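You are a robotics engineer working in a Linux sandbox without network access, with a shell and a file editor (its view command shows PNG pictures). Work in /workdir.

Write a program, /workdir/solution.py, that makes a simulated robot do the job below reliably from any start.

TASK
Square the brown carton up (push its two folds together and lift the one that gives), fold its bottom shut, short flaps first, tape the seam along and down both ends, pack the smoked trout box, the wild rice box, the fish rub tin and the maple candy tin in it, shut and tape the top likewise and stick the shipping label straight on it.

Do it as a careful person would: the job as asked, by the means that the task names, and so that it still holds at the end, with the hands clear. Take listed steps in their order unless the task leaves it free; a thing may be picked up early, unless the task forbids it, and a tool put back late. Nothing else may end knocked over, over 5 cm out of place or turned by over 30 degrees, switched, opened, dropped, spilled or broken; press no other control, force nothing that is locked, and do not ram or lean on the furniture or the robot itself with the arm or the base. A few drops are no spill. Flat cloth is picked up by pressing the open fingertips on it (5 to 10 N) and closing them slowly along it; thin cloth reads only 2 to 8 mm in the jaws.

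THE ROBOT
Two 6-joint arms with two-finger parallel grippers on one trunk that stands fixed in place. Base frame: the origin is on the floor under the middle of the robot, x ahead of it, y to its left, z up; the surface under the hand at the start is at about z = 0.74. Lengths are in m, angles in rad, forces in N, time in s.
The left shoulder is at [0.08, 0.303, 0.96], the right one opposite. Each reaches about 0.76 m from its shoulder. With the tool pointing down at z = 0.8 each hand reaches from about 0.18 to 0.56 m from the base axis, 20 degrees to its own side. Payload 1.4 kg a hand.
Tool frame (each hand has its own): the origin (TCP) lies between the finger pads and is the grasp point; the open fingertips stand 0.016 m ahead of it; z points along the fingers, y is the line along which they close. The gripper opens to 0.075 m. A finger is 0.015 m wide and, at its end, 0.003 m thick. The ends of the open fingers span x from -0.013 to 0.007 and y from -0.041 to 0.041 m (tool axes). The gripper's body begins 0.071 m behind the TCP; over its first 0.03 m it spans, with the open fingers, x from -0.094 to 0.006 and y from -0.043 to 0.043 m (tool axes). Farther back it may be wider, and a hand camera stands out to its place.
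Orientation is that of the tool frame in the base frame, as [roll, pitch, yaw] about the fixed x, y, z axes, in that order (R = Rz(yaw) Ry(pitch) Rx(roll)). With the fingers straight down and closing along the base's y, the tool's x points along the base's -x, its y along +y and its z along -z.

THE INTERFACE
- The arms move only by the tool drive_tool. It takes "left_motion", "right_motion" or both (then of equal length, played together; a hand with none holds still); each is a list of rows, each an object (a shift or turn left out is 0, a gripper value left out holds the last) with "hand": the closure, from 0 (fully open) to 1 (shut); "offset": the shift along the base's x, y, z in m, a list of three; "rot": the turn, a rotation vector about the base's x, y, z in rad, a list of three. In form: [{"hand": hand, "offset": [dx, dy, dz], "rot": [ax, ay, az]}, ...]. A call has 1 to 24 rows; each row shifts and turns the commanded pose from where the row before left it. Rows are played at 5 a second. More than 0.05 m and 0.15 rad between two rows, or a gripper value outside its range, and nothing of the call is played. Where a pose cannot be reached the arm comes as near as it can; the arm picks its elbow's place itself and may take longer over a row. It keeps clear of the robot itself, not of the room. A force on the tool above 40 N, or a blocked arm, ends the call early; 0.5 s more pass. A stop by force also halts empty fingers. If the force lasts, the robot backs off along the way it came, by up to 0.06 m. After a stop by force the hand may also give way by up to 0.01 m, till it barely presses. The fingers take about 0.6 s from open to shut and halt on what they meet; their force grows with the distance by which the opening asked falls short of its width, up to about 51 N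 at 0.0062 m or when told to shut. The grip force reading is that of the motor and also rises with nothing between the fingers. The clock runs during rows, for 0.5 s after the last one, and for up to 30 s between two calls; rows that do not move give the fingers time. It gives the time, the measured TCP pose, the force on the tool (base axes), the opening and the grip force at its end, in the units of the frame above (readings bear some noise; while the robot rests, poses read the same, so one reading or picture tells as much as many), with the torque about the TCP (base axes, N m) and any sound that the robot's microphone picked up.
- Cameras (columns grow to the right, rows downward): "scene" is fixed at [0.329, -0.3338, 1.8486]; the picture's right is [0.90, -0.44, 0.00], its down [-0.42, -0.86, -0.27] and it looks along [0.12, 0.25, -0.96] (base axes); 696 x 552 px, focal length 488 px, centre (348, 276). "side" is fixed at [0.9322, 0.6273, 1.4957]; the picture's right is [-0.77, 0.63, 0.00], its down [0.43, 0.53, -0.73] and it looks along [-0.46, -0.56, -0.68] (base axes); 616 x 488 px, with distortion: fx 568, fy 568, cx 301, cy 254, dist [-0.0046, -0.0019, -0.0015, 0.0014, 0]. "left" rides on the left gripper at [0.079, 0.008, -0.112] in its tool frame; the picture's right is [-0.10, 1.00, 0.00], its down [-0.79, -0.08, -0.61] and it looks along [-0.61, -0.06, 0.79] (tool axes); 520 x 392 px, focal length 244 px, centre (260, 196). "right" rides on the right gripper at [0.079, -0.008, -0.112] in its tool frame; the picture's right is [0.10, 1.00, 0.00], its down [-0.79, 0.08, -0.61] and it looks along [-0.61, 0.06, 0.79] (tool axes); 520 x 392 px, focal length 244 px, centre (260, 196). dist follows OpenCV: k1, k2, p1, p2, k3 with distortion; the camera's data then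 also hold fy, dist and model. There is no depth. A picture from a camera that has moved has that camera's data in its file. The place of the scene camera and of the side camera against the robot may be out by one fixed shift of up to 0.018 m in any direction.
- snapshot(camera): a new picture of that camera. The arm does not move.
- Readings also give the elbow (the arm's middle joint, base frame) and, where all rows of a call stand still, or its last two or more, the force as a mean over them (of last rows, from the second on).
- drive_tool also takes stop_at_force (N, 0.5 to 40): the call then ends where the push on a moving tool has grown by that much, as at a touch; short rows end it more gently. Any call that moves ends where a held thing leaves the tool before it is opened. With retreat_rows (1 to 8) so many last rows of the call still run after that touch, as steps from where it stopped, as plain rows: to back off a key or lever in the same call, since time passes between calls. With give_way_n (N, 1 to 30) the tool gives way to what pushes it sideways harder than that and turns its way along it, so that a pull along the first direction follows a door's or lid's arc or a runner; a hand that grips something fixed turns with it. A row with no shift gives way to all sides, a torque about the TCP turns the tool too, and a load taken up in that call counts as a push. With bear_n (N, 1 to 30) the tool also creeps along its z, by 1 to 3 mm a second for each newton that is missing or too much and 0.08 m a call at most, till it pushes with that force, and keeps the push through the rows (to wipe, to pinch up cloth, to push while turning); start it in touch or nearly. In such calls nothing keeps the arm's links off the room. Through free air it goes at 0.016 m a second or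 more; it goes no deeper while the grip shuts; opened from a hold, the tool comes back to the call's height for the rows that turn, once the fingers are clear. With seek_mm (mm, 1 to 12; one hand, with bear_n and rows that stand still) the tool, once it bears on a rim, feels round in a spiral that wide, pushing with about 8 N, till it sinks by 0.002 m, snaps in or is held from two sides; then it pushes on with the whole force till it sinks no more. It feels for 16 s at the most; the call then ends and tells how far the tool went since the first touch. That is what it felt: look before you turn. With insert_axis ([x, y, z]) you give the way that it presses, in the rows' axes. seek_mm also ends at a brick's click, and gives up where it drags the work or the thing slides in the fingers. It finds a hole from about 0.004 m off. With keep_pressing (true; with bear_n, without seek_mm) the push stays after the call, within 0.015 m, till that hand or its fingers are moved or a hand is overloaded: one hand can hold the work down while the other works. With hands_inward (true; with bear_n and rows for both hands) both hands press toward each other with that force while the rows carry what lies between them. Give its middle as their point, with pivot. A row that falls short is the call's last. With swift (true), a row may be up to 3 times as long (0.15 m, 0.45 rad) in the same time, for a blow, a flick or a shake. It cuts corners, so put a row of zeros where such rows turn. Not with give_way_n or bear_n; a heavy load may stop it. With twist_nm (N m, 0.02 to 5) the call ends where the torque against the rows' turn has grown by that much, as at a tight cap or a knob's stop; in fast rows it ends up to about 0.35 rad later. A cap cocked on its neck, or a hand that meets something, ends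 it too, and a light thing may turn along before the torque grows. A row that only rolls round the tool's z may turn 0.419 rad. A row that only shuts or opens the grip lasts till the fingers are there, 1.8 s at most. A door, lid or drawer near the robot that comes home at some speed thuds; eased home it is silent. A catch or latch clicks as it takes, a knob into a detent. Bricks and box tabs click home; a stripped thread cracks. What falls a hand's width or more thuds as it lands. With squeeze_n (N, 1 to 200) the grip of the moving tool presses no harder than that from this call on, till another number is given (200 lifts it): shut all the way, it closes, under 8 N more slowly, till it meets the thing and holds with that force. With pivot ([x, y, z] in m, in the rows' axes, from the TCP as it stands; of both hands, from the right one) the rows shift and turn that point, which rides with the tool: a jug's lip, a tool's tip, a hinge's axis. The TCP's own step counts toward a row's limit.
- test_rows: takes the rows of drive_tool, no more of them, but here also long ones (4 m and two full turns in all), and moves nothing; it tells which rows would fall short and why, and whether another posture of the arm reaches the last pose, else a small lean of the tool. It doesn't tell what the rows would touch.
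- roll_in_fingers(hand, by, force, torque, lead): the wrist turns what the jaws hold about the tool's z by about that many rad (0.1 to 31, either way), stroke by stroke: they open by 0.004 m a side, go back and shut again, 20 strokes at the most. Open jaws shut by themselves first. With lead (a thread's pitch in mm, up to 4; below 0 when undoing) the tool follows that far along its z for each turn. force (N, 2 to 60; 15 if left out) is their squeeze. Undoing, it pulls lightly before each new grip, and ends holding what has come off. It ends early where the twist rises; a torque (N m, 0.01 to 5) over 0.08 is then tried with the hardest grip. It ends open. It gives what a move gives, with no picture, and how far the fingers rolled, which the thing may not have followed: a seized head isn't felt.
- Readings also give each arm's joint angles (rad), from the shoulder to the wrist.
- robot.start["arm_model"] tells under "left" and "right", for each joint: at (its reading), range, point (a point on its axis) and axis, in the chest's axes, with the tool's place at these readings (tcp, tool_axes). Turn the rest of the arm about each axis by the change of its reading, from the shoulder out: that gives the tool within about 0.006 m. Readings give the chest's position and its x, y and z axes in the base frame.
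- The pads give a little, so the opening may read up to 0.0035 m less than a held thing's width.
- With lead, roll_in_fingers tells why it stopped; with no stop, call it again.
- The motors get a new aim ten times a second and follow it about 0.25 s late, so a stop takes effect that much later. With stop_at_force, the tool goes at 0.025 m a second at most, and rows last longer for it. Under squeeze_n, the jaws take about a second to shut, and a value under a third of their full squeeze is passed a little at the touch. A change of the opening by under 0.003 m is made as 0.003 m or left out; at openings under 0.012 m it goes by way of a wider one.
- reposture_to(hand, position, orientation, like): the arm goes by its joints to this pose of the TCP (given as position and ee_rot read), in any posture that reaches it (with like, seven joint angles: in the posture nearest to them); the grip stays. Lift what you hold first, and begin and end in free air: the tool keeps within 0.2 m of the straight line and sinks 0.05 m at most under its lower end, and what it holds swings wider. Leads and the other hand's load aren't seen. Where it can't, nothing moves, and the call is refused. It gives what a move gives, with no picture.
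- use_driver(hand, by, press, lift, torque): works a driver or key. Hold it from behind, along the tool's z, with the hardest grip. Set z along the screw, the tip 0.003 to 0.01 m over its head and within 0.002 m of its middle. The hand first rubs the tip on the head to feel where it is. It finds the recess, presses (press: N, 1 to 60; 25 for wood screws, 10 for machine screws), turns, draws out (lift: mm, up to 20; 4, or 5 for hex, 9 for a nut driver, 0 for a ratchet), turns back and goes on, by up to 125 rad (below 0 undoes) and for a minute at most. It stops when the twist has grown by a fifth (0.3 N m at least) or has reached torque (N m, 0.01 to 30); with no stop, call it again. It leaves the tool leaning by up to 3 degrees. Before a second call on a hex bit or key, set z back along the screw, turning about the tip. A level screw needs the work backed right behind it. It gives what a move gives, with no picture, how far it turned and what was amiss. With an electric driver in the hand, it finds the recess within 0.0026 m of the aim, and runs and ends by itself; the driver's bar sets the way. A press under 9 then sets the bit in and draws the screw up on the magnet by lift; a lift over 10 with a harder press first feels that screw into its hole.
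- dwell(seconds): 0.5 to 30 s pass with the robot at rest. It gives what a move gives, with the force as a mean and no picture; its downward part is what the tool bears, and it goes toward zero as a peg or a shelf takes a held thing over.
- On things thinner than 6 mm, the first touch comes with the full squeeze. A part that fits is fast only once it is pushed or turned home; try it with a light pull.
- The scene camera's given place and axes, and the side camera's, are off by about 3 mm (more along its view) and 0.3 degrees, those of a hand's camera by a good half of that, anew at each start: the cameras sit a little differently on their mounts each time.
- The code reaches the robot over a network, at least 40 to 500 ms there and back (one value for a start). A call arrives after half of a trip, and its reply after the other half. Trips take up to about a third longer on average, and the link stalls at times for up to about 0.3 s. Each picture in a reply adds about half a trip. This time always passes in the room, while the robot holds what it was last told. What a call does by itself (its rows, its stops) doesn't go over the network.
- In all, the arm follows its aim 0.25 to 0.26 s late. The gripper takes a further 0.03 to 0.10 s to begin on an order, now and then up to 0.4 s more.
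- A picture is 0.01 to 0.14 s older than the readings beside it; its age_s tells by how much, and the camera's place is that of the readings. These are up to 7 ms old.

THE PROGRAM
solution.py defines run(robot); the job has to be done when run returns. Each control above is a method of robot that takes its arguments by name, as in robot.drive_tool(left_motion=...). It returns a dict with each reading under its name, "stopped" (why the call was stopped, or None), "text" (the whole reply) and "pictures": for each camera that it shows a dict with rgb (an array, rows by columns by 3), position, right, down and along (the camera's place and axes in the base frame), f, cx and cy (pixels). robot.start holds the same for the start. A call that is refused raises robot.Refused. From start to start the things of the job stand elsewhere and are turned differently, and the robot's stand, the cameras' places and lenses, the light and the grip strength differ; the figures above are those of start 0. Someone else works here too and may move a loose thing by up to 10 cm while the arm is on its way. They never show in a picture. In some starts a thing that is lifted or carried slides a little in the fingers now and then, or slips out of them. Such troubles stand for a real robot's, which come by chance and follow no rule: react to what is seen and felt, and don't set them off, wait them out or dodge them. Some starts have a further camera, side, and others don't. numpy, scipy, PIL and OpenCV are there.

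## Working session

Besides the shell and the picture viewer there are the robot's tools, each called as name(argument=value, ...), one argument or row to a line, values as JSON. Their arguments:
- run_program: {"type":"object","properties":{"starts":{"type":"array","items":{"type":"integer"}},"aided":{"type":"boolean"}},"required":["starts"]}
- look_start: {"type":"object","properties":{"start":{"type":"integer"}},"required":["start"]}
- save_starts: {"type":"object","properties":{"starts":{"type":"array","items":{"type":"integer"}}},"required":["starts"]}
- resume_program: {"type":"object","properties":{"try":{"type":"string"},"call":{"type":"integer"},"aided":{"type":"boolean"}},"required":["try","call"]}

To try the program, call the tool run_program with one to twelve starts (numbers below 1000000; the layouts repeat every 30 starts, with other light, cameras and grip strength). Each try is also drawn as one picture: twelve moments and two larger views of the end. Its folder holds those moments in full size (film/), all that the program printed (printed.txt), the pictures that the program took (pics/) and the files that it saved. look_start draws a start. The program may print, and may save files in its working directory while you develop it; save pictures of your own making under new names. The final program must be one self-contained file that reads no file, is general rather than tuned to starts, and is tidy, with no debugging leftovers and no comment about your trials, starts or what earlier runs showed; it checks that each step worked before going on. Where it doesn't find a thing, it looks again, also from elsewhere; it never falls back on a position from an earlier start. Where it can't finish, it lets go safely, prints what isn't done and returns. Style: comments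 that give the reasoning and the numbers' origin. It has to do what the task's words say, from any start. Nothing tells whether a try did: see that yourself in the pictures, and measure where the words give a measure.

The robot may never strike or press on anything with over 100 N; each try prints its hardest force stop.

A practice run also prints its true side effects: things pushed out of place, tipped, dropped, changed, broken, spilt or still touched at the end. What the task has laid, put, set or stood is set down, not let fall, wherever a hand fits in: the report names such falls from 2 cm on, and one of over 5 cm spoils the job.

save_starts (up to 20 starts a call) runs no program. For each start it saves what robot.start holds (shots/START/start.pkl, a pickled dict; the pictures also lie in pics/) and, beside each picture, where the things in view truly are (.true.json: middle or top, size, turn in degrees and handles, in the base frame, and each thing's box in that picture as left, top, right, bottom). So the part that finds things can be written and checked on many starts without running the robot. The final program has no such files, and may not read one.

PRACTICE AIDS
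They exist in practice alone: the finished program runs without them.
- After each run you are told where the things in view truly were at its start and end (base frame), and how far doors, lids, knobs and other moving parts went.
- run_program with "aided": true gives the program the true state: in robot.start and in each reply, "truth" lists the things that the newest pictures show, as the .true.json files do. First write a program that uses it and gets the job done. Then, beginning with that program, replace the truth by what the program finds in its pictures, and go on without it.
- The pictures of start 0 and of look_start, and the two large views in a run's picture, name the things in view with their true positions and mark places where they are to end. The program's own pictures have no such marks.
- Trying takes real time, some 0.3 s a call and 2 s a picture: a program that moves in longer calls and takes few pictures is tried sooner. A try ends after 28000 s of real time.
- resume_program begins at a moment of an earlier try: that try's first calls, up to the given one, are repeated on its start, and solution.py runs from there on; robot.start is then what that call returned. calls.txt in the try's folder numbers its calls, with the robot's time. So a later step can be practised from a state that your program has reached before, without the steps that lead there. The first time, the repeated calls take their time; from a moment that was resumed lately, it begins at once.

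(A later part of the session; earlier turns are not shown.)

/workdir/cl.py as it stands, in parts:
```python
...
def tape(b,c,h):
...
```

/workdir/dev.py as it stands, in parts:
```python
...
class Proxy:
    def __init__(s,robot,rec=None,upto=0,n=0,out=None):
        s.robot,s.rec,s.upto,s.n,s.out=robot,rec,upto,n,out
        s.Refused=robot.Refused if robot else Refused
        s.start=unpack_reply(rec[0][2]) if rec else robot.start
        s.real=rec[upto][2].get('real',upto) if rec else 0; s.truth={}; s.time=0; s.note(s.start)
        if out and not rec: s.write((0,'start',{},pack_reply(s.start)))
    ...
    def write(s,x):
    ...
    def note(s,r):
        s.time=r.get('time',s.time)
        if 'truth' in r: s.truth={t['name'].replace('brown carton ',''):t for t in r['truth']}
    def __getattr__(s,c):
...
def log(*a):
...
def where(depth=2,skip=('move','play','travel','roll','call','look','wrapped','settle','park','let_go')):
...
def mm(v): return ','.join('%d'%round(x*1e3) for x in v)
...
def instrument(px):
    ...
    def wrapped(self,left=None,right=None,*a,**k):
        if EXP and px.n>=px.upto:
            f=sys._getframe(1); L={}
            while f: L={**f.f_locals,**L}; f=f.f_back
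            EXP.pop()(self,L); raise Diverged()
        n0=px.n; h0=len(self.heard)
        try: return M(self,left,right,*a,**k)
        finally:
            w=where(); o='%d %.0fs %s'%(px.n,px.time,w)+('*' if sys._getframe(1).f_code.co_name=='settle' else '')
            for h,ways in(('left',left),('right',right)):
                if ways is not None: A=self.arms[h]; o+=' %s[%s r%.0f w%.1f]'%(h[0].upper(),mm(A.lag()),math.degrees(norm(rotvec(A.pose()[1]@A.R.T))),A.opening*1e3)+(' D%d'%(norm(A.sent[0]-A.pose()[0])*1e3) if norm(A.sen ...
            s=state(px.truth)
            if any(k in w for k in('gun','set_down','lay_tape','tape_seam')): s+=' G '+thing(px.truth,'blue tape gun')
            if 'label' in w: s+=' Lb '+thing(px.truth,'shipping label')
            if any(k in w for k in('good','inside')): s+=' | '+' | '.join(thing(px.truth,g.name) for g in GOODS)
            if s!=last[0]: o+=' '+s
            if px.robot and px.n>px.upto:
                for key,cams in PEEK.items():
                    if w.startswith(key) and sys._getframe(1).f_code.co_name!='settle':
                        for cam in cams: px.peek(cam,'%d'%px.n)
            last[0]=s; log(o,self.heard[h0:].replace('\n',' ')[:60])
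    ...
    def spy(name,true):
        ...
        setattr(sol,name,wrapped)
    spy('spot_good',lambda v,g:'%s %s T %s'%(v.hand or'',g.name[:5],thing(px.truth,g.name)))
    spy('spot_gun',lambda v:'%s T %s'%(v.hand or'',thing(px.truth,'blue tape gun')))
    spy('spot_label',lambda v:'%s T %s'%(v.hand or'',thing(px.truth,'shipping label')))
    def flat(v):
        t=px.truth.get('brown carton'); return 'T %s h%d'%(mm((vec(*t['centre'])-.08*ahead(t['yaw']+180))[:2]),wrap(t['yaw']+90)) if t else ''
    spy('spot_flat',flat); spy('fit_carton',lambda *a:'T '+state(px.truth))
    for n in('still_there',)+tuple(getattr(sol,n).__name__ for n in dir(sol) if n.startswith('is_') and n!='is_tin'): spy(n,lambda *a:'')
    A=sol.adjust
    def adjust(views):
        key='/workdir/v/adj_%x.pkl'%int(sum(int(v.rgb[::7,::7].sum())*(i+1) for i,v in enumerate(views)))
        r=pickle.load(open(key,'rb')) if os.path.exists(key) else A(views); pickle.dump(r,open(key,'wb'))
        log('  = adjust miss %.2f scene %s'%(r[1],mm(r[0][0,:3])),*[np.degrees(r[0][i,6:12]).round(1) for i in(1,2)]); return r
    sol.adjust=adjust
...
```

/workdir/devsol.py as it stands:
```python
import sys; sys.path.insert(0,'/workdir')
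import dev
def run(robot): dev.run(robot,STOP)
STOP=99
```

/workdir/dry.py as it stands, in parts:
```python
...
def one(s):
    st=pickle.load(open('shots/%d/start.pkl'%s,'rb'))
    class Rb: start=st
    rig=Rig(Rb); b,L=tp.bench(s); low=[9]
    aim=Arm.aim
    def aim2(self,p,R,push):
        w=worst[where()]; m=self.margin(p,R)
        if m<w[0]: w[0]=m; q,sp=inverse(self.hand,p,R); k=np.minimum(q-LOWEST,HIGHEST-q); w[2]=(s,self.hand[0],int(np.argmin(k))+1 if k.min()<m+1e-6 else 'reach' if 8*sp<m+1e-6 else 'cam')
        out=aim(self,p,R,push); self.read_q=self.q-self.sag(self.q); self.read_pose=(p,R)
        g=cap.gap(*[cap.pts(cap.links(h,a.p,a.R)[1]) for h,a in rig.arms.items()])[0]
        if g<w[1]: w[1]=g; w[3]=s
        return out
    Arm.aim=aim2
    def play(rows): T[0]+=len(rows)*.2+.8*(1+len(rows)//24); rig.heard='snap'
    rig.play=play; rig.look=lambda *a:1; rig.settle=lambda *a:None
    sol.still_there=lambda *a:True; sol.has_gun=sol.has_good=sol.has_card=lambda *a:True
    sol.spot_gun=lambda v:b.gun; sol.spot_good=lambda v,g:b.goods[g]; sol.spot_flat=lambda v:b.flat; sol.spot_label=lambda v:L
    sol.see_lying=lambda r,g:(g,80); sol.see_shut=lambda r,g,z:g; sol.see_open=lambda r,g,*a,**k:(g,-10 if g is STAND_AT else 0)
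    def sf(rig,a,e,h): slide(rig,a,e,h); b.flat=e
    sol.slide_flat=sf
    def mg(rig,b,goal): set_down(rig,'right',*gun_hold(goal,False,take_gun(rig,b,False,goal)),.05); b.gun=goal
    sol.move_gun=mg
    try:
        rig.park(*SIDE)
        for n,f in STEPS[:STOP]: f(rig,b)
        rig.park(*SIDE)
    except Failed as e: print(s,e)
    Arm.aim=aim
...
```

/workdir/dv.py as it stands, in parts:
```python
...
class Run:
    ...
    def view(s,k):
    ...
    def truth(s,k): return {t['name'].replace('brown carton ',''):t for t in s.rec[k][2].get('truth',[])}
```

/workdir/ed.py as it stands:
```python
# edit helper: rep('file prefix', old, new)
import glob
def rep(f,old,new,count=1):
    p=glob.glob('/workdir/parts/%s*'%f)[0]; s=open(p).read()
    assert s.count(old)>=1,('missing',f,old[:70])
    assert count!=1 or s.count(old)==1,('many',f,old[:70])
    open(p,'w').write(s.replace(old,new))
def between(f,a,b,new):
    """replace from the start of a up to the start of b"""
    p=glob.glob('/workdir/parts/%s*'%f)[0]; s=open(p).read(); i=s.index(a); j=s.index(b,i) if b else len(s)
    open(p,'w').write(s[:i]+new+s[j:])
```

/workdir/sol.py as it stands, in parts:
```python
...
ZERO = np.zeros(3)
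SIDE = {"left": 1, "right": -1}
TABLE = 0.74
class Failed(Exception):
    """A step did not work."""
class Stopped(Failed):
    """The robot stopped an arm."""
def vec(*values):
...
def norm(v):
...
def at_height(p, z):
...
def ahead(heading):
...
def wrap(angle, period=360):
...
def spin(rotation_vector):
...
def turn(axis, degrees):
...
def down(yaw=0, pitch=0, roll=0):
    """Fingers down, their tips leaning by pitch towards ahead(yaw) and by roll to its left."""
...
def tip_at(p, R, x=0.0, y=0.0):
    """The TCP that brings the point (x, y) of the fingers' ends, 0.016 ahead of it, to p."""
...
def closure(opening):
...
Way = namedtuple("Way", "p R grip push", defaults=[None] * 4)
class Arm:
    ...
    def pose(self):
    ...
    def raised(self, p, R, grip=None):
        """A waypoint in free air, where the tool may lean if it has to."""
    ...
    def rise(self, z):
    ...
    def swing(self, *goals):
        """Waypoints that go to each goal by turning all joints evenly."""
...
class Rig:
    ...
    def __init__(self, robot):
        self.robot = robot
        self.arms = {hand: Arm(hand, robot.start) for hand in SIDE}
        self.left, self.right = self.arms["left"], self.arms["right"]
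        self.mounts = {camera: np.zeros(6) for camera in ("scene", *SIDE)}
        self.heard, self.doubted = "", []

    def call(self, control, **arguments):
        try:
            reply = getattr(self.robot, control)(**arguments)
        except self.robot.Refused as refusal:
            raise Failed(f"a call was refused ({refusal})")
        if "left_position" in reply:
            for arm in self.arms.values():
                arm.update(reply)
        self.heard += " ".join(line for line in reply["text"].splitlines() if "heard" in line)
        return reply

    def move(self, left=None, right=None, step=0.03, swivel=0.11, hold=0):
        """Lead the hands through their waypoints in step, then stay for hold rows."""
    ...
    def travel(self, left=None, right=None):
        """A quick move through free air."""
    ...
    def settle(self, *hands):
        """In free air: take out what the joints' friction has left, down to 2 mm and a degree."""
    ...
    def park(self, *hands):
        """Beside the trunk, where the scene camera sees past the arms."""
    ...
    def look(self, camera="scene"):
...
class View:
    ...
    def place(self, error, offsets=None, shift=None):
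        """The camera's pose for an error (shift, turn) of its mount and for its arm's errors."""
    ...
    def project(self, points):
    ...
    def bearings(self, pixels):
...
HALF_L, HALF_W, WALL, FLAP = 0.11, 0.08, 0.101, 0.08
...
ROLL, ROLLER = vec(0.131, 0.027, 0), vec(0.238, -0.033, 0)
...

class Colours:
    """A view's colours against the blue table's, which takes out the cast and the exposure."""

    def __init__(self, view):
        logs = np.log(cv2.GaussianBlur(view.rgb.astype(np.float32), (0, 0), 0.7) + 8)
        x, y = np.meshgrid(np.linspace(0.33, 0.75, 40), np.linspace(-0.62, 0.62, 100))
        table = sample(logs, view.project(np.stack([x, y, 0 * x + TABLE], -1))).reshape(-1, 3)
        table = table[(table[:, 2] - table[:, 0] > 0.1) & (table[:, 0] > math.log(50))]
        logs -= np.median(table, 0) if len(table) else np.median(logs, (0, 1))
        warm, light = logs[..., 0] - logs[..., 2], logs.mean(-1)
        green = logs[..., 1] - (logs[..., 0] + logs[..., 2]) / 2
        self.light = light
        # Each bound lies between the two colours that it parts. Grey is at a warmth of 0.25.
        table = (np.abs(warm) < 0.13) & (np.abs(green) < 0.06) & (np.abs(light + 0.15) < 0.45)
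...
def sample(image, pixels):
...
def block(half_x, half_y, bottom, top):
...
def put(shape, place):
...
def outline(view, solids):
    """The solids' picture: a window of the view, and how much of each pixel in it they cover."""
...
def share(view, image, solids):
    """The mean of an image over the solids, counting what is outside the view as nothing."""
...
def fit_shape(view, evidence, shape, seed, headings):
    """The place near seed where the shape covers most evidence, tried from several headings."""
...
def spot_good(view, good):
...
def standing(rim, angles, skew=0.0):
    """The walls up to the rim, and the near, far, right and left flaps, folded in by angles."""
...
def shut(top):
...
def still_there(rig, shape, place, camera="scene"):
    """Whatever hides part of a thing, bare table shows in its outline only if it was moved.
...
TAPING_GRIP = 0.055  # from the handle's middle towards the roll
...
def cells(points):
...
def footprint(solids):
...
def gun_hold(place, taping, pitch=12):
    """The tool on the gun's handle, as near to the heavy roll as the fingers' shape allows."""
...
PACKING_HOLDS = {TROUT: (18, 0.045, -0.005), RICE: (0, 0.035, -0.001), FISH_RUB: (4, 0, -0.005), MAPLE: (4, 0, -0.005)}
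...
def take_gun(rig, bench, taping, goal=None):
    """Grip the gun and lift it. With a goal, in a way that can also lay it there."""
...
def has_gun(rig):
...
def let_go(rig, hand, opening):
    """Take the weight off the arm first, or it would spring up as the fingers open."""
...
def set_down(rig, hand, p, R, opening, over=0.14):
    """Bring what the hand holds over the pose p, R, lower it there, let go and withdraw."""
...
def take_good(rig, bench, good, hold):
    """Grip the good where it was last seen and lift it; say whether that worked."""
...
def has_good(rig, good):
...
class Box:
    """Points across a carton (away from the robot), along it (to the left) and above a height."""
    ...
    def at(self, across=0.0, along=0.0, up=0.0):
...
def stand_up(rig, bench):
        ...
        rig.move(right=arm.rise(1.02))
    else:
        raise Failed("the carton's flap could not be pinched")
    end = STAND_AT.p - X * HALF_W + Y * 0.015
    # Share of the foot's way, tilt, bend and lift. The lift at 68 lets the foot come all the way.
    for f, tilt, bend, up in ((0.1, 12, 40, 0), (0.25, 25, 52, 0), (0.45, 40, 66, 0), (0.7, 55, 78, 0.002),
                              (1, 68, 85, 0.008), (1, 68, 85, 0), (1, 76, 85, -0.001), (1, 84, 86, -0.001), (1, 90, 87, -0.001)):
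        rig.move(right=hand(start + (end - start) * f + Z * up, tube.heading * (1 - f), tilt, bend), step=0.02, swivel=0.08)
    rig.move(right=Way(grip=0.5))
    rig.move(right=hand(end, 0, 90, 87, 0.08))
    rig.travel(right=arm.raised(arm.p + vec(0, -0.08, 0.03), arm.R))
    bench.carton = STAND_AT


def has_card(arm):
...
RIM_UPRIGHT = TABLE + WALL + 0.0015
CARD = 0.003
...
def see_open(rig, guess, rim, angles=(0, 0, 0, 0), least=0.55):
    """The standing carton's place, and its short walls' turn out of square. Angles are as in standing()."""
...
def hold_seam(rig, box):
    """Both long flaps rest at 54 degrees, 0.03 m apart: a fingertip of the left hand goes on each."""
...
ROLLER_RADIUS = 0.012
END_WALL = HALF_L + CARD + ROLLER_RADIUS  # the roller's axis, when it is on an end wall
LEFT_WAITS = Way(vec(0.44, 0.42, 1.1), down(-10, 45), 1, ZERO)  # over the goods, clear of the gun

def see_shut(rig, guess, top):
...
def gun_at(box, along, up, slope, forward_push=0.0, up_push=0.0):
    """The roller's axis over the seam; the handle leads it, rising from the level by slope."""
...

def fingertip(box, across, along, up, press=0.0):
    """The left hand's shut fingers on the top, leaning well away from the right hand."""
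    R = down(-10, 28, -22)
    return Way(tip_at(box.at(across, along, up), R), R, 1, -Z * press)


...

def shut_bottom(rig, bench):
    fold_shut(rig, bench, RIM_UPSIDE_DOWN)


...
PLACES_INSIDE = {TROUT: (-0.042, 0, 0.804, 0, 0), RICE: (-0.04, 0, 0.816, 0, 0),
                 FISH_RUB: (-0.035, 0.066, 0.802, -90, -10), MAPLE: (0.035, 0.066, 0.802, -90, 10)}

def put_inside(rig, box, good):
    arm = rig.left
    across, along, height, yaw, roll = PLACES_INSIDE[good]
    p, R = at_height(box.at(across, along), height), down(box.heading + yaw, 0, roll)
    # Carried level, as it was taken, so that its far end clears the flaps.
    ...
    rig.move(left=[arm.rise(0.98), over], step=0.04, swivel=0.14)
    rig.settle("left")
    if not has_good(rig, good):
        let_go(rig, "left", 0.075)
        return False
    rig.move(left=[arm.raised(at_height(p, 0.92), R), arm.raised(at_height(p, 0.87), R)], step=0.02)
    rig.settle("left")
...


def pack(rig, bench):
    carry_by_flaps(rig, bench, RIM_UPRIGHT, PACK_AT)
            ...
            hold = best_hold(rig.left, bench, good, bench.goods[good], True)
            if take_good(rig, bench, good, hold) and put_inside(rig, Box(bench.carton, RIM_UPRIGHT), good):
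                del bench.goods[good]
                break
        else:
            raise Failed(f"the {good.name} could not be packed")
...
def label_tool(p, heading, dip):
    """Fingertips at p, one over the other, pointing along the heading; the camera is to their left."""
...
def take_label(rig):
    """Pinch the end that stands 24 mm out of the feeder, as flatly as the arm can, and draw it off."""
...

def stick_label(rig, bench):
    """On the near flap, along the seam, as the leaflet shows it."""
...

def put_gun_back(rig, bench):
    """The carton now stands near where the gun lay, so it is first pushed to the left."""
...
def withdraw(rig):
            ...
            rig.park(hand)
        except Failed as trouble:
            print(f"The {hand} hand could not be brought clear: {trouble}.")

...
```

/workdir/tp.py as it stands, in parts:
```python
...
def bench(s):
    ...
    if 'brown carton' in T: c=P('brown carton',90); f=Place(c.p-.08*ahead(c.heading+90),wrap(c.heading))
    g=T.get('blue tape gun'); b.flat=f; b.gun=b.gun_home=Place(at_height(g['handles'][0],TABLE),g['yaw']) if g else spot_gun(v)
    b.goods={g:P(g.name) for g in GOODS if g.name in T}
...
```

View /workdir/v/m.png

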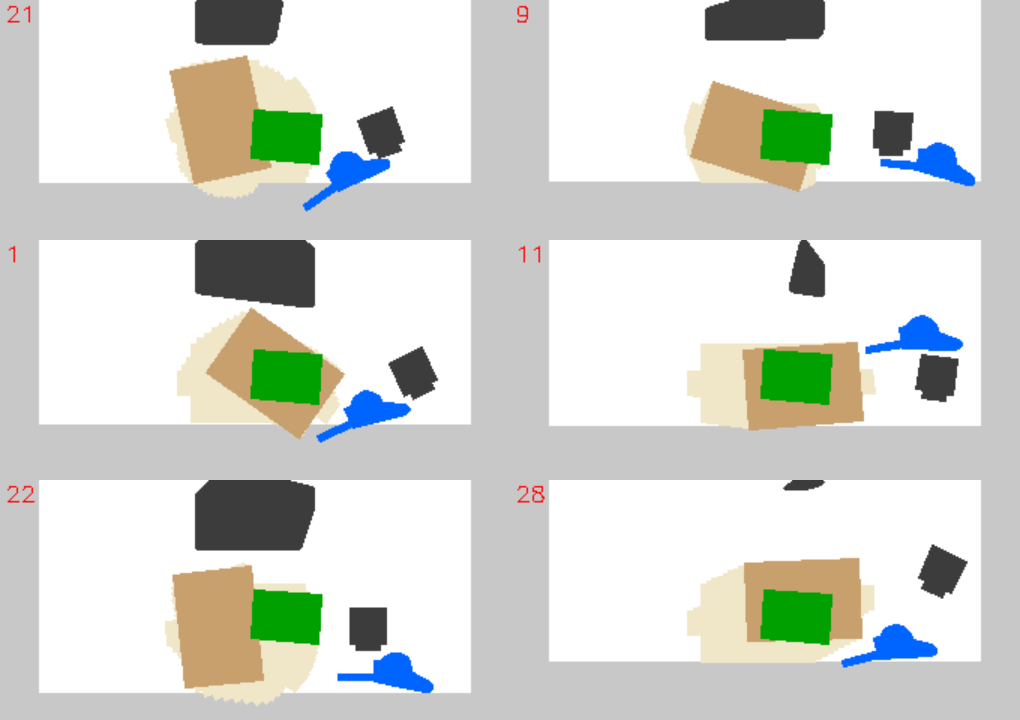

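```bash
cd /workdir && cat > e2.py <<'E'
from ed import *
rep('40','''class Colours:
    """A view's colours against the blue table's, which takes out the cast and the exposure."""

    def __init__(self, view):
        logs = np.log(cv2.GaussianBlur(view.rgb.astype(np.float32), (0, 0), 0.7) + 8)
''','''def log_colours(view, blur=1.0):
    """Logarithms turn a change of light into a mere offset. The 8 calms the grain in the dark."""
    return np.log(cv2.GaussianBlur(view.rgb.astype(np.float32), (0, 0), blur) + 8)


class Colours:
    """A view's colours against the blue table's, which takes out the cast and the exposure."""

    def __init__(self, view):
        logs = log_colours(view, 0.7)
''')
between('80','def fingertip(','def shut_bottom','''def gun_seat(rig):
    """How the gun has slid and tilted in the fingers: its shift in the tool's frame, and the tilt.

    The hand's camera sees the roll's core from close by. Tilting makes an ellipse of its rim.
    """
    view, (p, R) = rig.look("right"), rig.right.pose()
    logs = log_colours(view)
    patches, _ = ndimage.label(logs[..., 0] - logs[..., 2] < 0.45)  # between blue hub and brown tape
    column, row = view.project(p + R @ (CORE - X * 0.015)).astype(int)
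    hub = ndimage.binary_fill_holes(patches == patches[max(row, 0), column])
    rim = np.argwhere(hub & ~ndimage.binary_erosion(hub, border_value=1))[:, ::-1]

    def misses(x):
        axes = R @ spin(Y * x[3])
        eye, rays = (view.p - p) @ axes - CORE - x[:3], view.bearings(rim) @ view.R.T @ axes
        return np.linalg.norm(eye[:2] - eye[2] * rays[:, :2] / rays[:, 2:], axis=1) - CORE_RADIUS

    if len(rim) > 200:
        fit = optimize.least_squares(misses, np.zeros(4), x_scale=(0.001, 0.001, 0.001, 0.01))
        if fit.fun.std() < 0.0005 and norm(fit.x[:3]) < 0.03 and abs(fit.x[3]) < 0.4:
            return fit.x[:3] * (1, 0, 1), math.degrees(fit.x[3])  # the jaws centre it along y
    return ZERO, 0.0


def fingertip(box, across, along, up, press=0.0):
    """The left hand's shut fingers on the top, leaning well away from the right hand."""
    R = down(-10, 28, -22)
    return Way(tip_at(box.at(across, along, up), R), R, 1, -Z * press)


def fingertip_way_in(box):
    return [LEFT_WAITS, Way(box.at(0, 0.22, 0.21), down(-10, 45, -10)), Way(box.at(0, 0.04, 0.15), down(-10, 42, -18))]


def lay_tape(rig, box):
    """Up the right end, along the seam and down the left end. Tape sticks under some 6 N."""
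    def roll(*pose, left=None, hold=0):
        way, (shift, tilt) = gun_at(box, *pose), seat
        rig.move(left, way._replace(p=way.p - way.R @ shift, R=way.R @ turn(Y, -tilt)), 0.012, 0.07, hold)
        if not has_gun(rig):
            raise Stopped("the tape gun slipped out")

    try:
        rig.move(right=gun_at(box, -END_WALL - 0.03, -0.055, 93), swivel=0.1)
        seat = gun_seat(rig)
        roll(-END_WALL - 0.022, -0.062, 93)
        rig.settle("right")
        roll(-END_WALL, -0.062, 93)
        # Rolled upwards, the soft wrist would turn and lose the push, so the roller dabs the wall.
        # The left hand's press on the seam keeps the carton from sliding.
        for up in (-0.062, -0.049, -0.036, -0.023, -0.011):
            roll(-END_WALL, up, 93, 1)
            roll(-END_WALL, up, 93, 10, -2, left=Way(push=-18 * Z - 4 * box.along), hold=1)
            roll(-END_WALL, up, 93, 1, left=Way(push=-18 * Z))
        # Pressed, the roller would not climb the edge; lifted over it, it draws the tape tight there.
        roll(-END_WALL, 0, 86, 1, 1)
        roll(-0.118, 0.02, 80)
        roll(-0.095, 0.018, 75)
        for along in (-0.095, -0.07, -0.04):
            roll(along, ROLLER_RADIUS, 75, 0.5, -9)
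    finally:  # that much tape holds the flaps
        p = rig.left.p
        rig.move(left=[Way(push=ZERO), Way(p + box.along * 0.02 + Z * 0.015), Way(p + box.along * 0.14 + Z * 0.05), LEFT_WAITS])
    # The handle sinks as it goes: upright, the blade would cut.
    roll(0.028, ROLLER_RADIUS, 58, 0.5, -8)
    roll(0.092, ROLLER_RADIUS, 35, 0.5, -6.5)
    roll(0.112, 0.016, 25, 0.5)
    roll(END_WALL + 0.012, 0.011, 3)
    seat = gun_seat(rig)
    roll(END_WALL + 0.012, -0.03, 3)
    rig.move(left=fingertip_way_in(box) + [fingertip(box, 0, 0.01, 0.03)], step=0.035)
    try:
        rig.settle("left")
        rig.move(left=[fingertip(box, 0, 0.01, 0), fingertip(box, 0, 0.01, 0, 12)], step=0.012)
        roll(END_WALL, -0.03, 3)
        roll(END_WALL, -0.03, 3, -6.5)
        roll(END_WALL, -0.064, 3, -6.5, -1)
        roll(END_WALL + 0.003, -0.064, 3)
    finally:
        rig.move(left=[fingertip(box, 0, 0.01, 0)] + fingertip_way_in(box)[::-1], step=0.035)
    # Drawn straight off the wall, the tape runs over the blade and parts within 0.1 m.
    for along, slope in ((0.008, 30), (0.023, 55), (0.063, 55), (0.113, 55)):
        roll(END_WALL + along, -0.062, slope)


def use_gun(rig, bench, box):
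    """Fetch the gun, lay one strip and lay the gun down again, however far the strip got."""
    arm, level_box = rig.right, Box(bench.carton, 0.9)
    beside = gun_at(level_box, -0.33, 0, 60)
    take_gun(rig, bench, True)
    arm.contact = down(180).T @ (ROLLER - X * TAPING_GRIP)
    rig.move(right=[beside, gun_at(level_box, -0.18, -0.04, 93)], swivel=0.1)
    try:
        lay_tape(rig, box)
    except Stopped as trouble:
        print(f"The strip is cut short, because {trouble}.")
    along = (arm.p + arm.R @ arm.contact - box.origin) @ box.along
    way_back = [gun_at(level_box, *pose) for pose in ((0.2, 0, 60), (0.1, 0.045, 70), (0, 0.05, 75), (-0.22, 0.04, 75))
                if pose[0] < along + 0.1]
    if not has_gun(rig):
        arm.load = (ZERO, 0.0)
    rig.move(right=way_back + [beside], step=0.035, swivel=0.1)
    if has_gun(rig):
        set_down(rig, "right", *gun_hold(bench.stand, True), 0.055, over=0.16)
    else:
        let_go(rig, "right", 0.055)


def tape_contrast(view, box, points):
    """How much the colour at points of the seam differs from the bare card's to either side.

    The tape is 0.048 wide. It is fuller in colour than card, or it glares. A step in brightness
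    alone may be a shadow, and counts 0.4 times.
    """
    colours = sample(log_colours(view), view.project([[p + box.across * a for p in points]
                                                      for a in (-0.05, -0.009, 0.009, 0.05)]))
    steps = colours[1:3, None] - colours[None, ::3]
    return np.linalg.norm(steps - 0.6 * steps.mean(-1, keepdims=True), axis=-1).min((0, 1))


def is_taped(rig, box):
    """Look at the top from above and at each end with a hand. The bounds are half of tape's contrast."""
    top = tape_contrast(rig.look(), box, [box.at(0, along) for along in np.linspace(-0.098, 0.098, 13)])
    if np.count_nonzero(top > 0.04) < 11:
        return False
    looks = {hand: Way(box.at(0, side * 0.17), down(box.heading - 90 * side, 5), 0) for hand, side in SIDE.items()}
    rig.travel(**{hand: arm.swing(arm.raised(at_height(looks[hand].p, 0.99), *looks[hand][1:3])) + [looks[hand], Way(), Way()]
                  for hand, arm in rig.arms.items()})
    ends = [tape_contrast(rig.look(hand), box, [box.at(0, side * (HALF_L + CARD), -depth) for depth in (0.01, 0.02, 0.03, 0.04)])
            for hand, side in SIDE.items()]
    rig.travel(**{hand: arm.rise(0.99) for hand, arm in rig.arms.items()})
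    return np.min(ends) > 0.15


def tape_seam(rig, bench, rim):
    """With the left hand on the seam. A strip that has not stuck gets another over it."""
    def see():
        bench.carton = see_shut(rig, bench.carton, rim + CARD)
        return Box(bench.carton, rim + CARD)

    for strips in range(3):
        if strips:
            rig.travel(left=rig.left.swing(LEFT_WAITS))
            hold_seam(rig, Box(bench.carton, rim))
        rig.park("right")
        use_gun(rig, bench, see())
        rig.park(*SIDE)
        if is_taped(rig, see()):
            return
    raise Failed("the tape does not stick")


''')
rep('80','''LEFT_WAITS =''','''CORE, CORE_RADIUS = vec(0.0725, -0.026, -0.023), 0.0345  # the roll's core, in the tool's frame
LEFT_WAITS =''')
rep('20','''        self.heard, self.doubted = "", []
''','''        self.doubted = []  # see still_there()
''')
rep('20','''        self.heard += " ".join(line for line in reply["text"].splitlines() if "heard" in line)
''','')
# ---- packing
rep('85','''    if not has_good(rig, good):
        let_go(rig, "left", 0.075)
        return False
''','''    if not has_good(rig, good):
        let_go(rig, "left", 0.075)
        return False
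''')
rep('85','''def pack(rig, bench):''','''def is_packed(rig, bench, good, released):
    """A good that was let go in the carton may be hidden there; one that slipped has to be seen in it."""
    rig.park("left")
    seen = spot_good(rig.look(), good)
    return footprint(put(shut(TABLE), bench.carton))[tuple(cells(seen.p))] if seen else released


def pack(rig, bench):''')
rep('85','''            if take_good(rig, bench, good, hold) and put_inside(rig, Box(bench.carton, RIM_UPRIGHT), good):
                del bench.goods[good]
                break
''','''            released = take_good(rig, bench, good, hold) and put_inside(rig, Box(bench.carton, RIM_UPRIGHT), good)
            if is_packed(rig, bench, good, released):
                del bench.goods[good]
                break
''')
# ---- standing up
rep('70','''    rig.move(right=Way(grip=0.5))
    rig.move(right=hand(end, 0, 90, 87, 0.08))''','''    if not has_card(arm):
        raise Failed("the carton's flap slipped out of the fingers")
    rig.move(right=Way(grip=0.5))
    rig.move(right=hand(end, 0, 90, 87, 0.08))''')
E
python3 e2.py && ./mk; grep -n "heard" dev.py dry.py | cut -c1-200; ./lg 089_0 500 560 | grep -v "put_gun\|take_gun\|set_down" | cut -c1-140 | head -40
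```

```text
dev.py:98:        n0=px.n; h0=len(self.heard)
dev.py:113:            last[0]=s; log(o,self.heard[h0:].replace('\n',' ')[:60])
dry.py:26:    def play(rows): T[0]+=len(rows)*.2+.8*(1+len(rows)//24); rig.heard='snap'
500 take_label:1889 R[2,-3,0 r0 w40.0] T[- 94 - 90] Lb 385,-496,815 y-65 t0 
503 = spot_label 383,-496 h25.1 right T 385,-496,815 y-65 t0
504 take_label:1893 R[0,1,0 r0 w40.0] T[- 94 90 90] Lb 385,-496,815 y-65 t0 
505 take_label:1896 R[1,6,5 r1 w0.3] T[- 94 90 90] Lb 389,-494,828 y-65 t4 
506 take_label:1897 R[3,3,-1 r2 w0.3] T[- 94 - 90] Lb 349,-515,922 y-65 t48 
507 stick_label:1914 R[1,0,-1 r0 w0.3] c 450,-111,792 h3.8 t90 w92 T[90 94 90 90] Lb 424,-123,910 y3 t38 
508 stick_label:1917 R[0,1,-2 r0 w0.3] T[90 94 90 90] Lb 423,-119,856 y4 t6 
510 stick_label:1918 L[-1,1,3 r1] c 450,-111,792 h3.8 t90 w92 T[90 94 90 90] Lb 423,-119,856 y4 t6 
513 stick_label:1920 L[1,-2,6 r1] c 450,-111,792 h3.8 t90 w92 T[90 94 90 90] Lb 423,-119,855 y4 t7 
514 stick_label:1921 R[0,0,-3 r0 w11.3] c 450,-111,792 h3.8 t90 w92 T[90 94 90 90] Lb 423,-120,853 y4 t10 
515 stick_label:1922 R[0,1,-1 r0 w11.3] c 450,-111,792 h3.8 t90 w92 T[90 94 90 90] Lb 423,-121,847 y4 t6 
516 stick_label:1923 R[2,-1,-5 r0 w11.3] T[90 94 90 90] Lb 423,-121,847 y4 t6 
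517 stick_label:1924 R[-1,3,-3 r1 w11.3] 
518 stick_label:1926 L[2,-1,5 r0] c 450,-112,792 h3.8 t90 w92 T[90 94 90 90] Lb 423,-121,845 y4 t0 
519 stick_label:1926 L[1,0,5 r1] T[90 94 90 90] Lb 423,-121,845 y4 t0 
520 stick_label:1926 L[1,1,5 r1] 
521 stick_label:1926 L[0,1,5 r1] 
522 stick_label:1928 L[-1,1,-1 r0] Lb 423,-121,845 y4 t0 
== 11 put the tape gun back (call 522, 1119 s)
524 = fit_carton (449,-113 h3.3 () 0.713) T 
531 = spot_gun 269,-249 h-85.5 T 271,-244,769 y-85 t0
535 = still_there False 
538 = spot_gun 269,-249 h-85.5 T 271,-244,769 y-85 t0
540 = still_there True 
541 reach:380 R[0,-2,-1 r0 w54.8] T[- 94 90 90] 
553 move_gun:1189 R[-2,3,-5 r1 w54.8] G - 
554 = spot_gun 415,-303 h-8.6 T -
== END 554 1186.0
```

```bash
cd /workdir && cat > e3.py <<'E'
from ed import *
between('88','def stick_label','def put_gun_back','''def paper_on(view, top):
    """The pixels over the carton's top that are pale, and not the colour of card or tape."""
    colours = Colours(view)
    window, mask = outline(view, top)
    over = np.zeros(colours.tan.shape, bool)
    over[window] = mask > 0.5
    return over & ~colours.tan & (colours.light > 0)


def is_labelled(view, bare, place, top):
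    """The paper that is new since the top was bare has the label's size, and lies in line with the seam."""
    lid = put(shut(top), place)
    shape = [block(0.057, 0.038, top - TABLE, top - TABLE)]
    paper = cv2.morphologyEx(paper_on(view, lid).astype(np.uint8), cv2.MORPH_CLOSE, np.ones((7, 7), np.uint8)) > 0
    label = fit_shape(view, np.where(paper, ~bare, -1), shape, lambda _: place.p - ahead(place.heading) * 0.03, range(0, 180, 15))
    return share(view, paper, put(shape, label)) > 0.8 and abs(wrap(label.heading - place.heading - 90, 180)) < 10


def stick_label(rig, bench):
    """On the near flap, along the seam, as the leaflet shows it."""
    top, across = RIM_UPRIGHT + CARD, -0.034

    def see():
        bench.carton = see_shut(rig, bench.carton, top)
        return Box(bench.carton, top), put(shut(top), bench.carton)

    def held(along, up, dip=25):
        return label_tool(box.at(across, along, up), box.heading + 90, dip)

    rig.park(*SIDE)
    box, lid = see()
    bare = paper_on(rig.look(), lid)  # glare on the tape
    for _ in range(3):
        take_label(rig)
        rig.travel(right=rig.right.swing(held(-0.1, 0.13, 35), held(-0.035, 0.09)))
        if not still_there(rig, shut(top), bench.carton):
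            box, lid = see()
            rig.move(right=held(-0.035, 0.09))
        # It is too thin to be felt in the jaws. Hanging from them, it hides a tenth of the top.
        view = rig.look()
        if share(view, paper_on(view, lid) & ~bare, lid) > 0.03:
            break
    else:
        raise Failed("the shipping label did not come off its feeder")
    rig.settle("right")
    # Its free end lands first. The lower finger's rib keeps the held end 15 mm up.
    rig.move(right=[held(-0.03, 0.06), held(-0.035, 0.045), held(-0.04, 0.03), held(-0.043, 0.015)], step=0.008)
    rig.move(left=rig.left.swing(LEFT_WAITS) + fingertip_way_in(box) + [fingertip(box, across, 0.028, 0.03)], step=0.035)
    rig.settle("left")
    rig.move(left=[fingertip(box, across, 0.028, 0), fingertip(box, across, 0.028, 0, 8)], step=0.012)
    rig.move(right=Way(grip=closure(0.011)))
    rig.move(right=[held(-0.055, 0.014), held(-0.085, 0.016), held(-0.115, 0.03)], step=0.008)
    rig.travel(right=rig.right.rise(0.98))
    rig.park("right")
    for along in (0.003, -0.022, -0.045, 0.05):
        rig.move(left=[Way(push=ZERO), Way(rig.left.p + Z * 0.015), fingertip(box, across, along, 0.015),
                       fingertip(box, across, along, 0), fingertip(box, across, along, 0, 6)], step=0.015, hold=2)
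    rig.move(left=[Way(push=ZERO)] + fingertip_way_in(box)[::-1], step=0.035)
    rig.park("left")
    if not is_labelled(rig.look(), bare, bench.carton, top):
        raise Failed("the shipping label is not straight on the carton")


''')
between('85','def put_inside','def is_packed','''def put_inside(rig, bench, good):
    """Say whether the good was still in the hand to be put in."""
    arm = rig.left
    across, along, height, yaw, roll = PLACES_INSIDE[good]
    for _ in range(3):
        box = Box(bench.carton, RIM_UPRIGHT)
        p, R = at_height(box.at(across, along), height), down(box.heading + yaw, 0, roll)
        # Carried level, as it was taken, so that its far end clears the flaps.
        over = arm.raised(at_height(p, 0.98), down(box.heading + yaw, PACKING_HOLDS[good][0], roll))
        rig.move(left=[arm.rise(0.98), over], step=0.04, swivel=0.14)
        if still_there(rig, standing(RIM_UPRIGHT, (0,) * 4), bench.carton):
            break
        rig.park("left")
        bench.carton, _ = see_open(rig, bench.carton, RIM_UPRIGHT)
    else:
        raise Failed("the carton does not stay put")
    rig.settle("left")
    if not has_good(rig, good):
        let_go(rig, "left", 0.075)
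        return False
    rig.move(left=[arm.raised(at_height(p, 0.92), R), arm.raised(at_height(p, 0.87), R)], step=0.02)
    rig.settle("left")
    rig.move(left=[Way(p + Z * 0.02, R), Way(p, R)], step=0.012)
    let_go(rig, "left", good.width + 0.013)
    rig.move(left=[arm.raised(at_height(p, 0.88), R), over])
    return True


''')
rep('85','put_inside(rig, Box(bench.carton, RIM_UPRIGHT), good)','put_inside(rig, bench, good)')
rep('90','''    except Failed as trouble:
        print(f"Stopped''','''    except Exception as trouble:  # whatever it was, the hands are not left holding things
        print(f"Stopped''')
E
python3 e3.py && ./mk; python3 - <<'E'
s=open('/workdir/dev.py').read()
s=s.replace("n0=px.n; h0=len(self.heard)","n0=px.n; h0=len(px.heard)").replace("log(o,self.heard[h0:]","log(o,px.heard[h0:]")
s=s.replace("s.robot,s.rec,s.upto,s.n,s.out=robot,rec,upto,n,out","s.robot,s.rec,s.upto,s.n,s.out=robot,rec,upto,n,out; s.heard=''")
s=s.replace("        s.time=r.get('time',s.time)\n","        s.time=r.get('time',s.time); s.heard+=' '.join(l for l in r.get('text','').splitlines() if 'heard' in l)\n")
s=s.replace("    A=sol.adjust\n","""    def seat_true(rig):
        t=px.truth.get('blue tape gun')
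        if not t: return ''
        p,R=rig.right.pose(); h=R.T@(vec(*t['handles'][0])-p); c=R.T@(vec(*t['centre'])-vec(*t['handles'][0]))
        return 'T h %s tilt %.1f'%(mm(h),-math.degrees(math.atan2(c[2],c[0])))
    spy('gun_seat',seat_true)
    TC=sol.tape_contrast
    def tc(*a):
        r=TC(*a); log('%d  = contrast %s'%(px.n,' '.join('%d'%(x*100) for x in r))); return r
    sol.tape_contrast=tc
    SH=sol.share
    def sh(*a):
        r=SH(*a); w=sys._getframe(1).f_code.co_name
        if w in('stick_label','is_labelled','still_there'): log('%d  = share %s %.3f'%(px.n,w,r))
        return r
    sol.share=sh
    A=sol.adjust
""")
s=s.replace("('gun','set_down','lay_tape','tape_seam')","('gun','set_down','lay_tape','tape_seam')")
open('/workdir/dev.py','w').write(s)
s=open('/workdir/dry.py').read()
s=s.replace("    sol.see_lying=","    sol.gun_seat=lambda r:(ZERO,0.); sol.tape_contrast=lambda *a:np.ones(13); sol.is_packed=sol.is_labelled=lambda *a:True; sol.paper_on=lambda *a:True; sol.share=lambda *a:1\n    sol.see_lying=")
open('/workdir/dry.py','w').write(s)
E
./py dry.py 12 0 8 9 11 21 24 2>&1 | tail -30
```

```text
Traceback (most recent call last):
  File "/workdir/dry.py", line 43, in <module>
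    for s in (map(int,sys.argv[2:]) if sys.argv[2:] else range(30)): T[0]=0; one(s)
                                                                             ~~~^^^
  File "/workdir/dry.py", line 38, in one
    for n,f in STEPS[:STOP]: f(rig,b)
                             ~^^^^^^^
  File "/workdir/sol.py", line 1211, in lay_gun_ready
    move_gun(rig, bench, bench.stand)
    ~~~~~~~~^^^^^^^^^^^^^^^^^^^^^^^^^
  File "/workdir/dry.py", line 34, in mg
    def mg(rig,b,goal): set_down(rig,'right',*gun_hold(goal,False,take_gun(rig,b,False,goal)),.05); b.gun=goal
                                                                  ~~~~~~~~^^^^^^^^^^^^^^^^^^
  File "/workdir/sol.py", line 1151, in take_gun
    bench.gun = find(rig, "tape gun", spot_gun, "right", [bench.gun.p])
                                                          ^^^^^^^^^^^
AttributeError: 'NoneType' object has no attribute 'p'
```

```bash
cd /workdir && ./py dry.py 12 0 9 11 21 24 2>&1 | tail -30; cp devsol.py solution.py
```

```text
Traceback (most recent call last):
  File "/workdir/dry.py", line 43, in <module>
    for s in (map(int,sys.argv[2:]) if sys.argv[2:] else range(30)): T[0]=0; one(s)
                                                                             ~~~^^^
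  File "/workdir/dry.py", line 38, in one
    for n,f in STEPS[:STOP]: f(rig,b)
                             ~^^^^^^^
  File "/workdir/sol.py", line 1211, in lay_gun_ready
    move_gun(rig, bench, bench.stand)
    ~~~~~~~~^^^^^^^^^^^^^^^^^^^^^^^^^
  File "/workdir/dry.py", line 34, in mg
    def mg(rig,b,goal): set_down(rig,'right',*gun_hold(goal,False,take_gun(rig,b,False,goal)),.05); b.gun=goal
                                                                  ~~~~~~~~^^^^^^^^^^^^^^^^^^
  File "/workdir/sol.py", line 1151, in take_gun
    bench.gun = find(rig, "tape gun", spot_gun, "right", [bench.gun.p])
                                                          ^^^^^^^^^^^
AttributeError: 'NoneType' object has no attribute 'p'
```

```bash
cd /workdir && sed -i 's/if g else spot_gun(v)$/if g else spot_gun(v) or Place(vec(.4,-.3,TABLE),0)/' tp.py && ./py dry.py 12 0 9 11 21 24 2>&1 | tail -30
```

```text
last: 1091 s
stick_label:2056 ik -0.06 (11, 'r', 4) gap 0.611 0
```

run_program(
  starts=[9,10,12,21,1,3,4,6,7,11,13,15],
  aided=true,
)

```text
start 9: the program ran to its end; ended at 133 s after 63 calls; force stops 2, the hardest at 55 N; side effects: post gun is still touched; picture: runs/095_start9/film.png
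truly, at the start (base frame, m): smoked trout box middle [0.494, 0.433, 0.754], turned 149.0 degrees; brown carton inside top [0.414, 0.105, 0.823], turned -108.0 degrees; wild rice box middle [0.677, 0.39, 0.758], turned -89.0 degrees; fish rub tin middle [0.527, 0.288, 0.759], turned 164.0 degrees; maple candy tin middle [0.344, 0.409, 0.759], turned -23.0 degrees; shipping label middle [0.437, -0.427, 0.815], turned -93.0 degrees; brown carton back bottom flap middle [0.32, -0.032, 0.751], turned to 0.0 degrees (shut 90.0, open 0.0); brown carton right bottom flap middle [0.314, -0.062, 0.745], turned to -0.0 degrees (shut 90.0, open 0.0); brown carton back wall middle [0.407, -0.061, 0.751], turned to 178.0 degrees (shut 90.0, open 0.0); brown carton right wall middle [0.397, -0.09, 0.745], turned to 2.0 degrees (shut 90.0, open 0.0); brown carton front bottom flap middle [0.369, 0.12, 0.742], turned to 0.0 degrees (shut 90.0, open 0.0); brown carton left bottom flap middle [0.382, 0.147, 0.748], turned to 0.0 degrees (shut 90.0, open 0.0); brown carton back top flap middle [0.494, -0.089, 0.751], turned to 0.0 degrees (shut 90.0, open 0.0); brown carton right top flap middle [0.481, -0.116, 0.745], turned to -0.0 degrees (shut 90.0, open 0.0); brown carton left wall middle [0.466, 0.12, 0.748], turned to 2.0 degrees (shut 90.0, open 0.0); brown carton front top flap middle [0.543, 0.063, 0.742], turned to 0.0 degrees (shut 90.0, open 0.0)
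truly, at the end (base frame, m): smoked trout box middle [0.494, 0.433, 0.754], turned 149.0 degrees; brown carton inside top [0.414, 0.105, 0.823], turned -108.0 degrees; wild rice box middle [0.677, 0.39, 0.758], turned -89.0 degrees; fish rub tin middle [0.527, 0.288, 0.759], turned 164.0 degrees; maple candy tin middle [0.344, 0.409, 0.759], turned -23.0 degrees; shipping label middle [0.437, -0.427, 0.815], turned -93.0 degrees; blue tape gun middle [0.321, -0.346, 0.814], turned -66.0 degrees; label feeder middle [0.463, -0.428, 0.777], turned -93.0 degrees; brown carton right wall middle [0.397, -0.09, 0.745], turned to 2.0 degrees (shut 90.0, open 0.0); brown carton back wall middle [0.407, -0.061, 0.751], turned to 178.0 degrees (shut 90.0, open 0.0); brown carton back bottom flap middle [0.32, -0.032, 0.751], turned to 0.0 degrees (shut 90.0, open 0.0); brown carton right top flap middle [0.481, -0.116, 0.745], turned to -0.0 degrees (shut 90.0, open 0.0); brown carton back top flap middle [0.494, -0.089, 0.751], turned to 0.0 degrees (shut 90.0, open 0.0); brown carton front bottom flap middle [0.369, 0.12, 0.742], turned to 0.0 degrees (shut 90.0, open 0.0)
truly, parts that move: brown carton back bottom flap turns from 90 (shut) to 0 (open) degrees: 0 at the start, 0 to 0 on the way, 0 at the end; brown carton right bottom flap turns from 90 (shut) to 0 (open) degrees: -0 at the start, -0 to -0 on the way, -0 at the end; brown carton back wall turns from 90 (shut) to 0 (open) degrees: 178 at the start, 178 to 178 on the way, 178 at the end; brown carton right wall turns from 90 (shut) to 0 (open) degrees: 2 at the start, 2 to 2 on the way, 2 at the end; brown carton front bottom flap turns from 90 (shut) to 0 (open) degrees: 0 at the start, 0 to 0 on the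 way, 0 at the end; brown carton left bottom flap turns from 90 (shut) to 0 (open) degrees: 0 at the start, 0 to 0 on the way, 0 at the end; brown carton back top flap turns from 90 (shut) to 0 (open) degrees: 0 at the start, 0 to 0 on the way, 0 at the end; brown carton right top flap turns from 90 (shut) to 0 (open) degrees: -0 at the start, -0 to -0 on the way, -0 at the end
61 FAILED an arm stopped (stopped in row 1 (right hand): the force on the tool passed its limit at 55 N (the readings are from after the stop); the commanded pose is now the measured one) @lay_gun_ready:

start 10: the program ran to its end; ended at 1159 s after 617 calls; force stops 0; side effects: none; picture: runs/095_start10/film.png
truly, at the start (base frame, m): brown carton middle [0.398, 0.083, 0.742], turned -86.0 degrees; smoked trout box middle [0.381, 0.377, 0.754], turned 40.0 degrees; brown carton inside top [0.354, 0.08, 0.823], turned -86.0 degrees; wild rice box middle [0.443, 0.261, 0.758], turned -160.0 degrees; fish rub tin middle [0.597, 0.423, 0.759], turned 168.0 degrees; maple candy tin middle [0.632, 0.306, 0.759], turned 35.0 degrees; shipping label middle [0.397, -0.43, 0.815], turned -128.0 degrees; brown carton back bottom flap middle [0.317, -0.082, 0.751], turned to 0.0 degrees (shut 90.0, open 0.0); brown carton back wall middle [0.409, -0.076, 0.751], turned to 178.0 degrees (shut 90.0, open 0.0); brown carton front bottom flap middle [0.307, 0.077, 0.742], turned to 0.0 degrees (shut 90.0, open 0.0); brown carton left bottom flap middle [0.309, 0.108, 0.748], turned to 0.0 degrees (shut 90.0, open 0.0); brown carton left wall middle [0.396, 0.113, 0.748], turned to 2.0 degrees (shut 90.0, open 0.0); brown carton back top flap middle [0.5, -0.07, 0.751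], turned to 0.0 degrees (shut 90.0, open 0.0); brown carton front top flap middle [0.489, 0.089, 0.742], turned to 0.0 degrees (shut 90.0, open 0.0); brown carton left top flap middle [0.484, 0.119, 0.748], turned to 0.0 degrees (shut 90.0, open 0.0); blue tape gun middle [0.547, -0.233, 0.769], turned 3.0 degrees
truly, at the end (base frame, m): brown carton middle [0.526, 0.014, 0.792], turned -86.0 degrees; smoked trout box middle [0.444, 0.011, 0.757], turned 5.0 degrees; brown carton inside top [0.444, 0.008, 0.748], turned -86.0 degrees; wild rice box middle [0.442, 0.011, 0.789], turned -175.0 degrees; fish rub tin middle [0.406, 0.075, 0.767], turned 82.0 degrees; maple candy tin middle [0.484, 0.084, 0.767], turned -49.0 degrees; shipping label middle [0.403, 0.008, 0.845], turned 3.0 degrees; label feeder middle [0.417, -0.445, 0.777], turned -128.0 degrees
truly, parts that move: brown carton back bottom flap turns from 90 (shut) to 0 (open) degrees: 0 at the start, -19.6 to 90.4 on the way, 90 at the end; brown carton back wall turns from 90 (shut) to 0 (open) degrees: 178 at the start, 45 to 178 on the way, 88.2 at the end; brown carton front bottom flap turns from 90 (shut) to 0 (open) degrees: 0 at the start, -0.8 to 90.3 on the way, 90 at the end; brown carton left bottom flap turns from 90 (shut) to 0 (open) degrees: 0 at the start, -4.9 to 126.8 on the way, 89.7 at the end; brown carton left wall turns from 90 (shut) to 0 (open) degrees: 2 at the start, 2 to 135 on the way, 91.8 at the end; brown carton back top flap turns from 90 (shut) to 0 (open) degrees: 0 at the start, -0.7 to 90.3 on the way, 90.3 at the end; brown carton front top flap turns from 90 (shut) to 0 (open) degrees: 0 at the start, -3.5 to 90.4 on the way, 90.1 at the end; brown carton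 left top flap turns from 90 (shut) to 0 (open) degrees: 0 at the start, -5.2 to 122.9 on the way, 90 at the end
617 ok

start 12: the program ran to its end; ended at 489 s after 237 calls; force stops 0; side effects: post carton back bottom is still touched; post carton front bottom is still touched; post gun is still touched; picture: runs/095_start12/film.png
truly, at the start (base frame, m): brown carton middle [0.43, 0.05, 0.742], turned -90.0 degrees; smoked trout box middle [0.292, 0.349, 0.754], turned 48.0 degrees; brown carton inside top [0.385, 0.05, 0.823], turned -90.0 degrees; wild rice box middle [0.604, 0.256, 0.758], turned -47.0 degrees; fish rub tin middle [0.402, 0.338, 0.759], turned 66.0 degrees; maple candy tin middle [0.419, 0.21, 0.759], turned -169.0 degrees; shipping label middle [0.435, -0.48, 0.815], turned -90.0 degrees; brown carton back bottom flap middle [0.339, -0.11, 0.751], turned to 0.0 degrees (shut 90.0, open 0.0); brown carton right bottom flap middle [0.343, -0.14, 0.745], turned to -0.0 degrees (shut 90.0, open 0.0); brown carton front bottom flap middle [0.339, 0.05, 0.742], turned to 0.0 degrees (shut 90.0, open 0.0); brown carton left bottom flap middle [0.343, 0.08, 0.748], turned to 0.0 degrees (shut 90.0, open 0.0); brown carton back wall middle [0.43, -0.11, 0.751], turned to 178.0 degrees (shut 90.0, open 0.0); brown carton right wall middle [0.43, -0.14, 0.745], turned to 2.0 degrees (shut 90.0, open 0.0); brown carton left wall middle [0.43, 0.08, 0.748], turned to 2.0 degrees (shut 90.0, open 0.0); brown carton back top flap middle [0.521, -0.11, 0.751], turned to 0.0 degrees (shut 90.0, open 0.0); brown carton right top flap middle [0.517, -0.14, 0.745], turned to -0.0 degrees (shut 90.0, open 0.0)
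truly, at the end (base frame, m): brown carton middle [0.359, -0.108, 0.871], turned -94.0 degrees; smoked trout box middle [0.292, 0.349, 0.754], turned 48.0 degrees; brown carton inside top [0.441, -0.114, 0.916], turned -94.0 degrees; wild rice box middle [0.523, 0.358, 0.758], turned -1.0 degrees; fish rub tin middle [0.402, 0.338, 0.759], turned 66.0 degrees; maple candy tin middle [0.431, 0.431, 0.759], turned -169.0 degrees; shipping label middle [0.435, -0.48, 0.815], turned -90.0 degrees; blue tape gun middle [0.407, -0.351, 0.977], turned -174.0 degrees; brown carton left wall middle [0.448, 0.001, 0.871], turned to 92.2 degrees (shut 90.0, open 0.0); brown carton back bottom flap middle [0.482, -0.11, 0.927], turned to 82.6 degrees (shut 90.0, open 0.0); brown carton front bottom flap middle [0.399, -0.111, 0.927], turned to 82.9 degrees (shut 90.0, open 0.0); brown carton back wall middle [0.523, -0.113, 0.871], turned to 87.8 degrees (shut 90.0, open 0.0); brown carton right bottom flap middle [0.435, -0.182, 0.915], turned to 94.8 degrees (shut 90.0, open 0.0); brown carton left top flap middle [0.448, 0.001, 0.784], turned to 0.0 degrees (shut 90.0, open 0.0); brown carton right wall middle [0.434, -0.222, 0.871], turned to 92.2 degrees (shut 90.0, open 0.0); brown carton back top flap middle [0.523, -0.113, 0.78], turned to 0.2 degrees (shut 90.0, open 0.0)
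truly, parts that move: brown carton back bottom flap turns from 90 (shut) to 0 (open) degrees: 0 at the start, -18.9 to 90.6 on the way, 82.6 at the end; brown carton right bottom flap turns from 90 (shut) to 0 (open) degrees: -0 at the start, -0.3 to 157.4 on the way, 94.8 at the end; brown carton front bottom flap turns from 90 (shut) to 0 (open) degrees: 0 at the start, -0.4 to 90.3 on the way, 82.9 at the end; brown carton left bottom flap turns from 90 (shut) to 0 (open) degrees: 0 at the start, -4.8 to 125 on the way, 89.5 at the end; brown carton back wall turns from 90 (shut) to 0 (open) degrees: 178 at the start, 45 to 178 on the way, 87.8 at the end; brown carton right wall turns from 90 (shut) to 0 (open) degrees: 2 at the start, 2 to 135 on the way, 92.2 at the end; brown carton left wall turns from 90 (shut) to 0 (open) degrees: 2 at the start, 2 to 135 on the way, 92.2 at the end; brown carton back top flap turns from 90 (shut) to 0 (open) degrees: 0 at the start, -2.6 to 3.5 on the way, 0.2 at the end
235 FAILED an arm stopped (stopped in row 24 (right hand): the arm was blocked; the commanded pose is now the measured one) @tape_bottom:1875 tape_seam:1863 use_gun:1809

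start 21: the program ran to its end; ended at 175 s after 94 calls; force stops 0; side effects: none; picture: runs/095_start21/film.png
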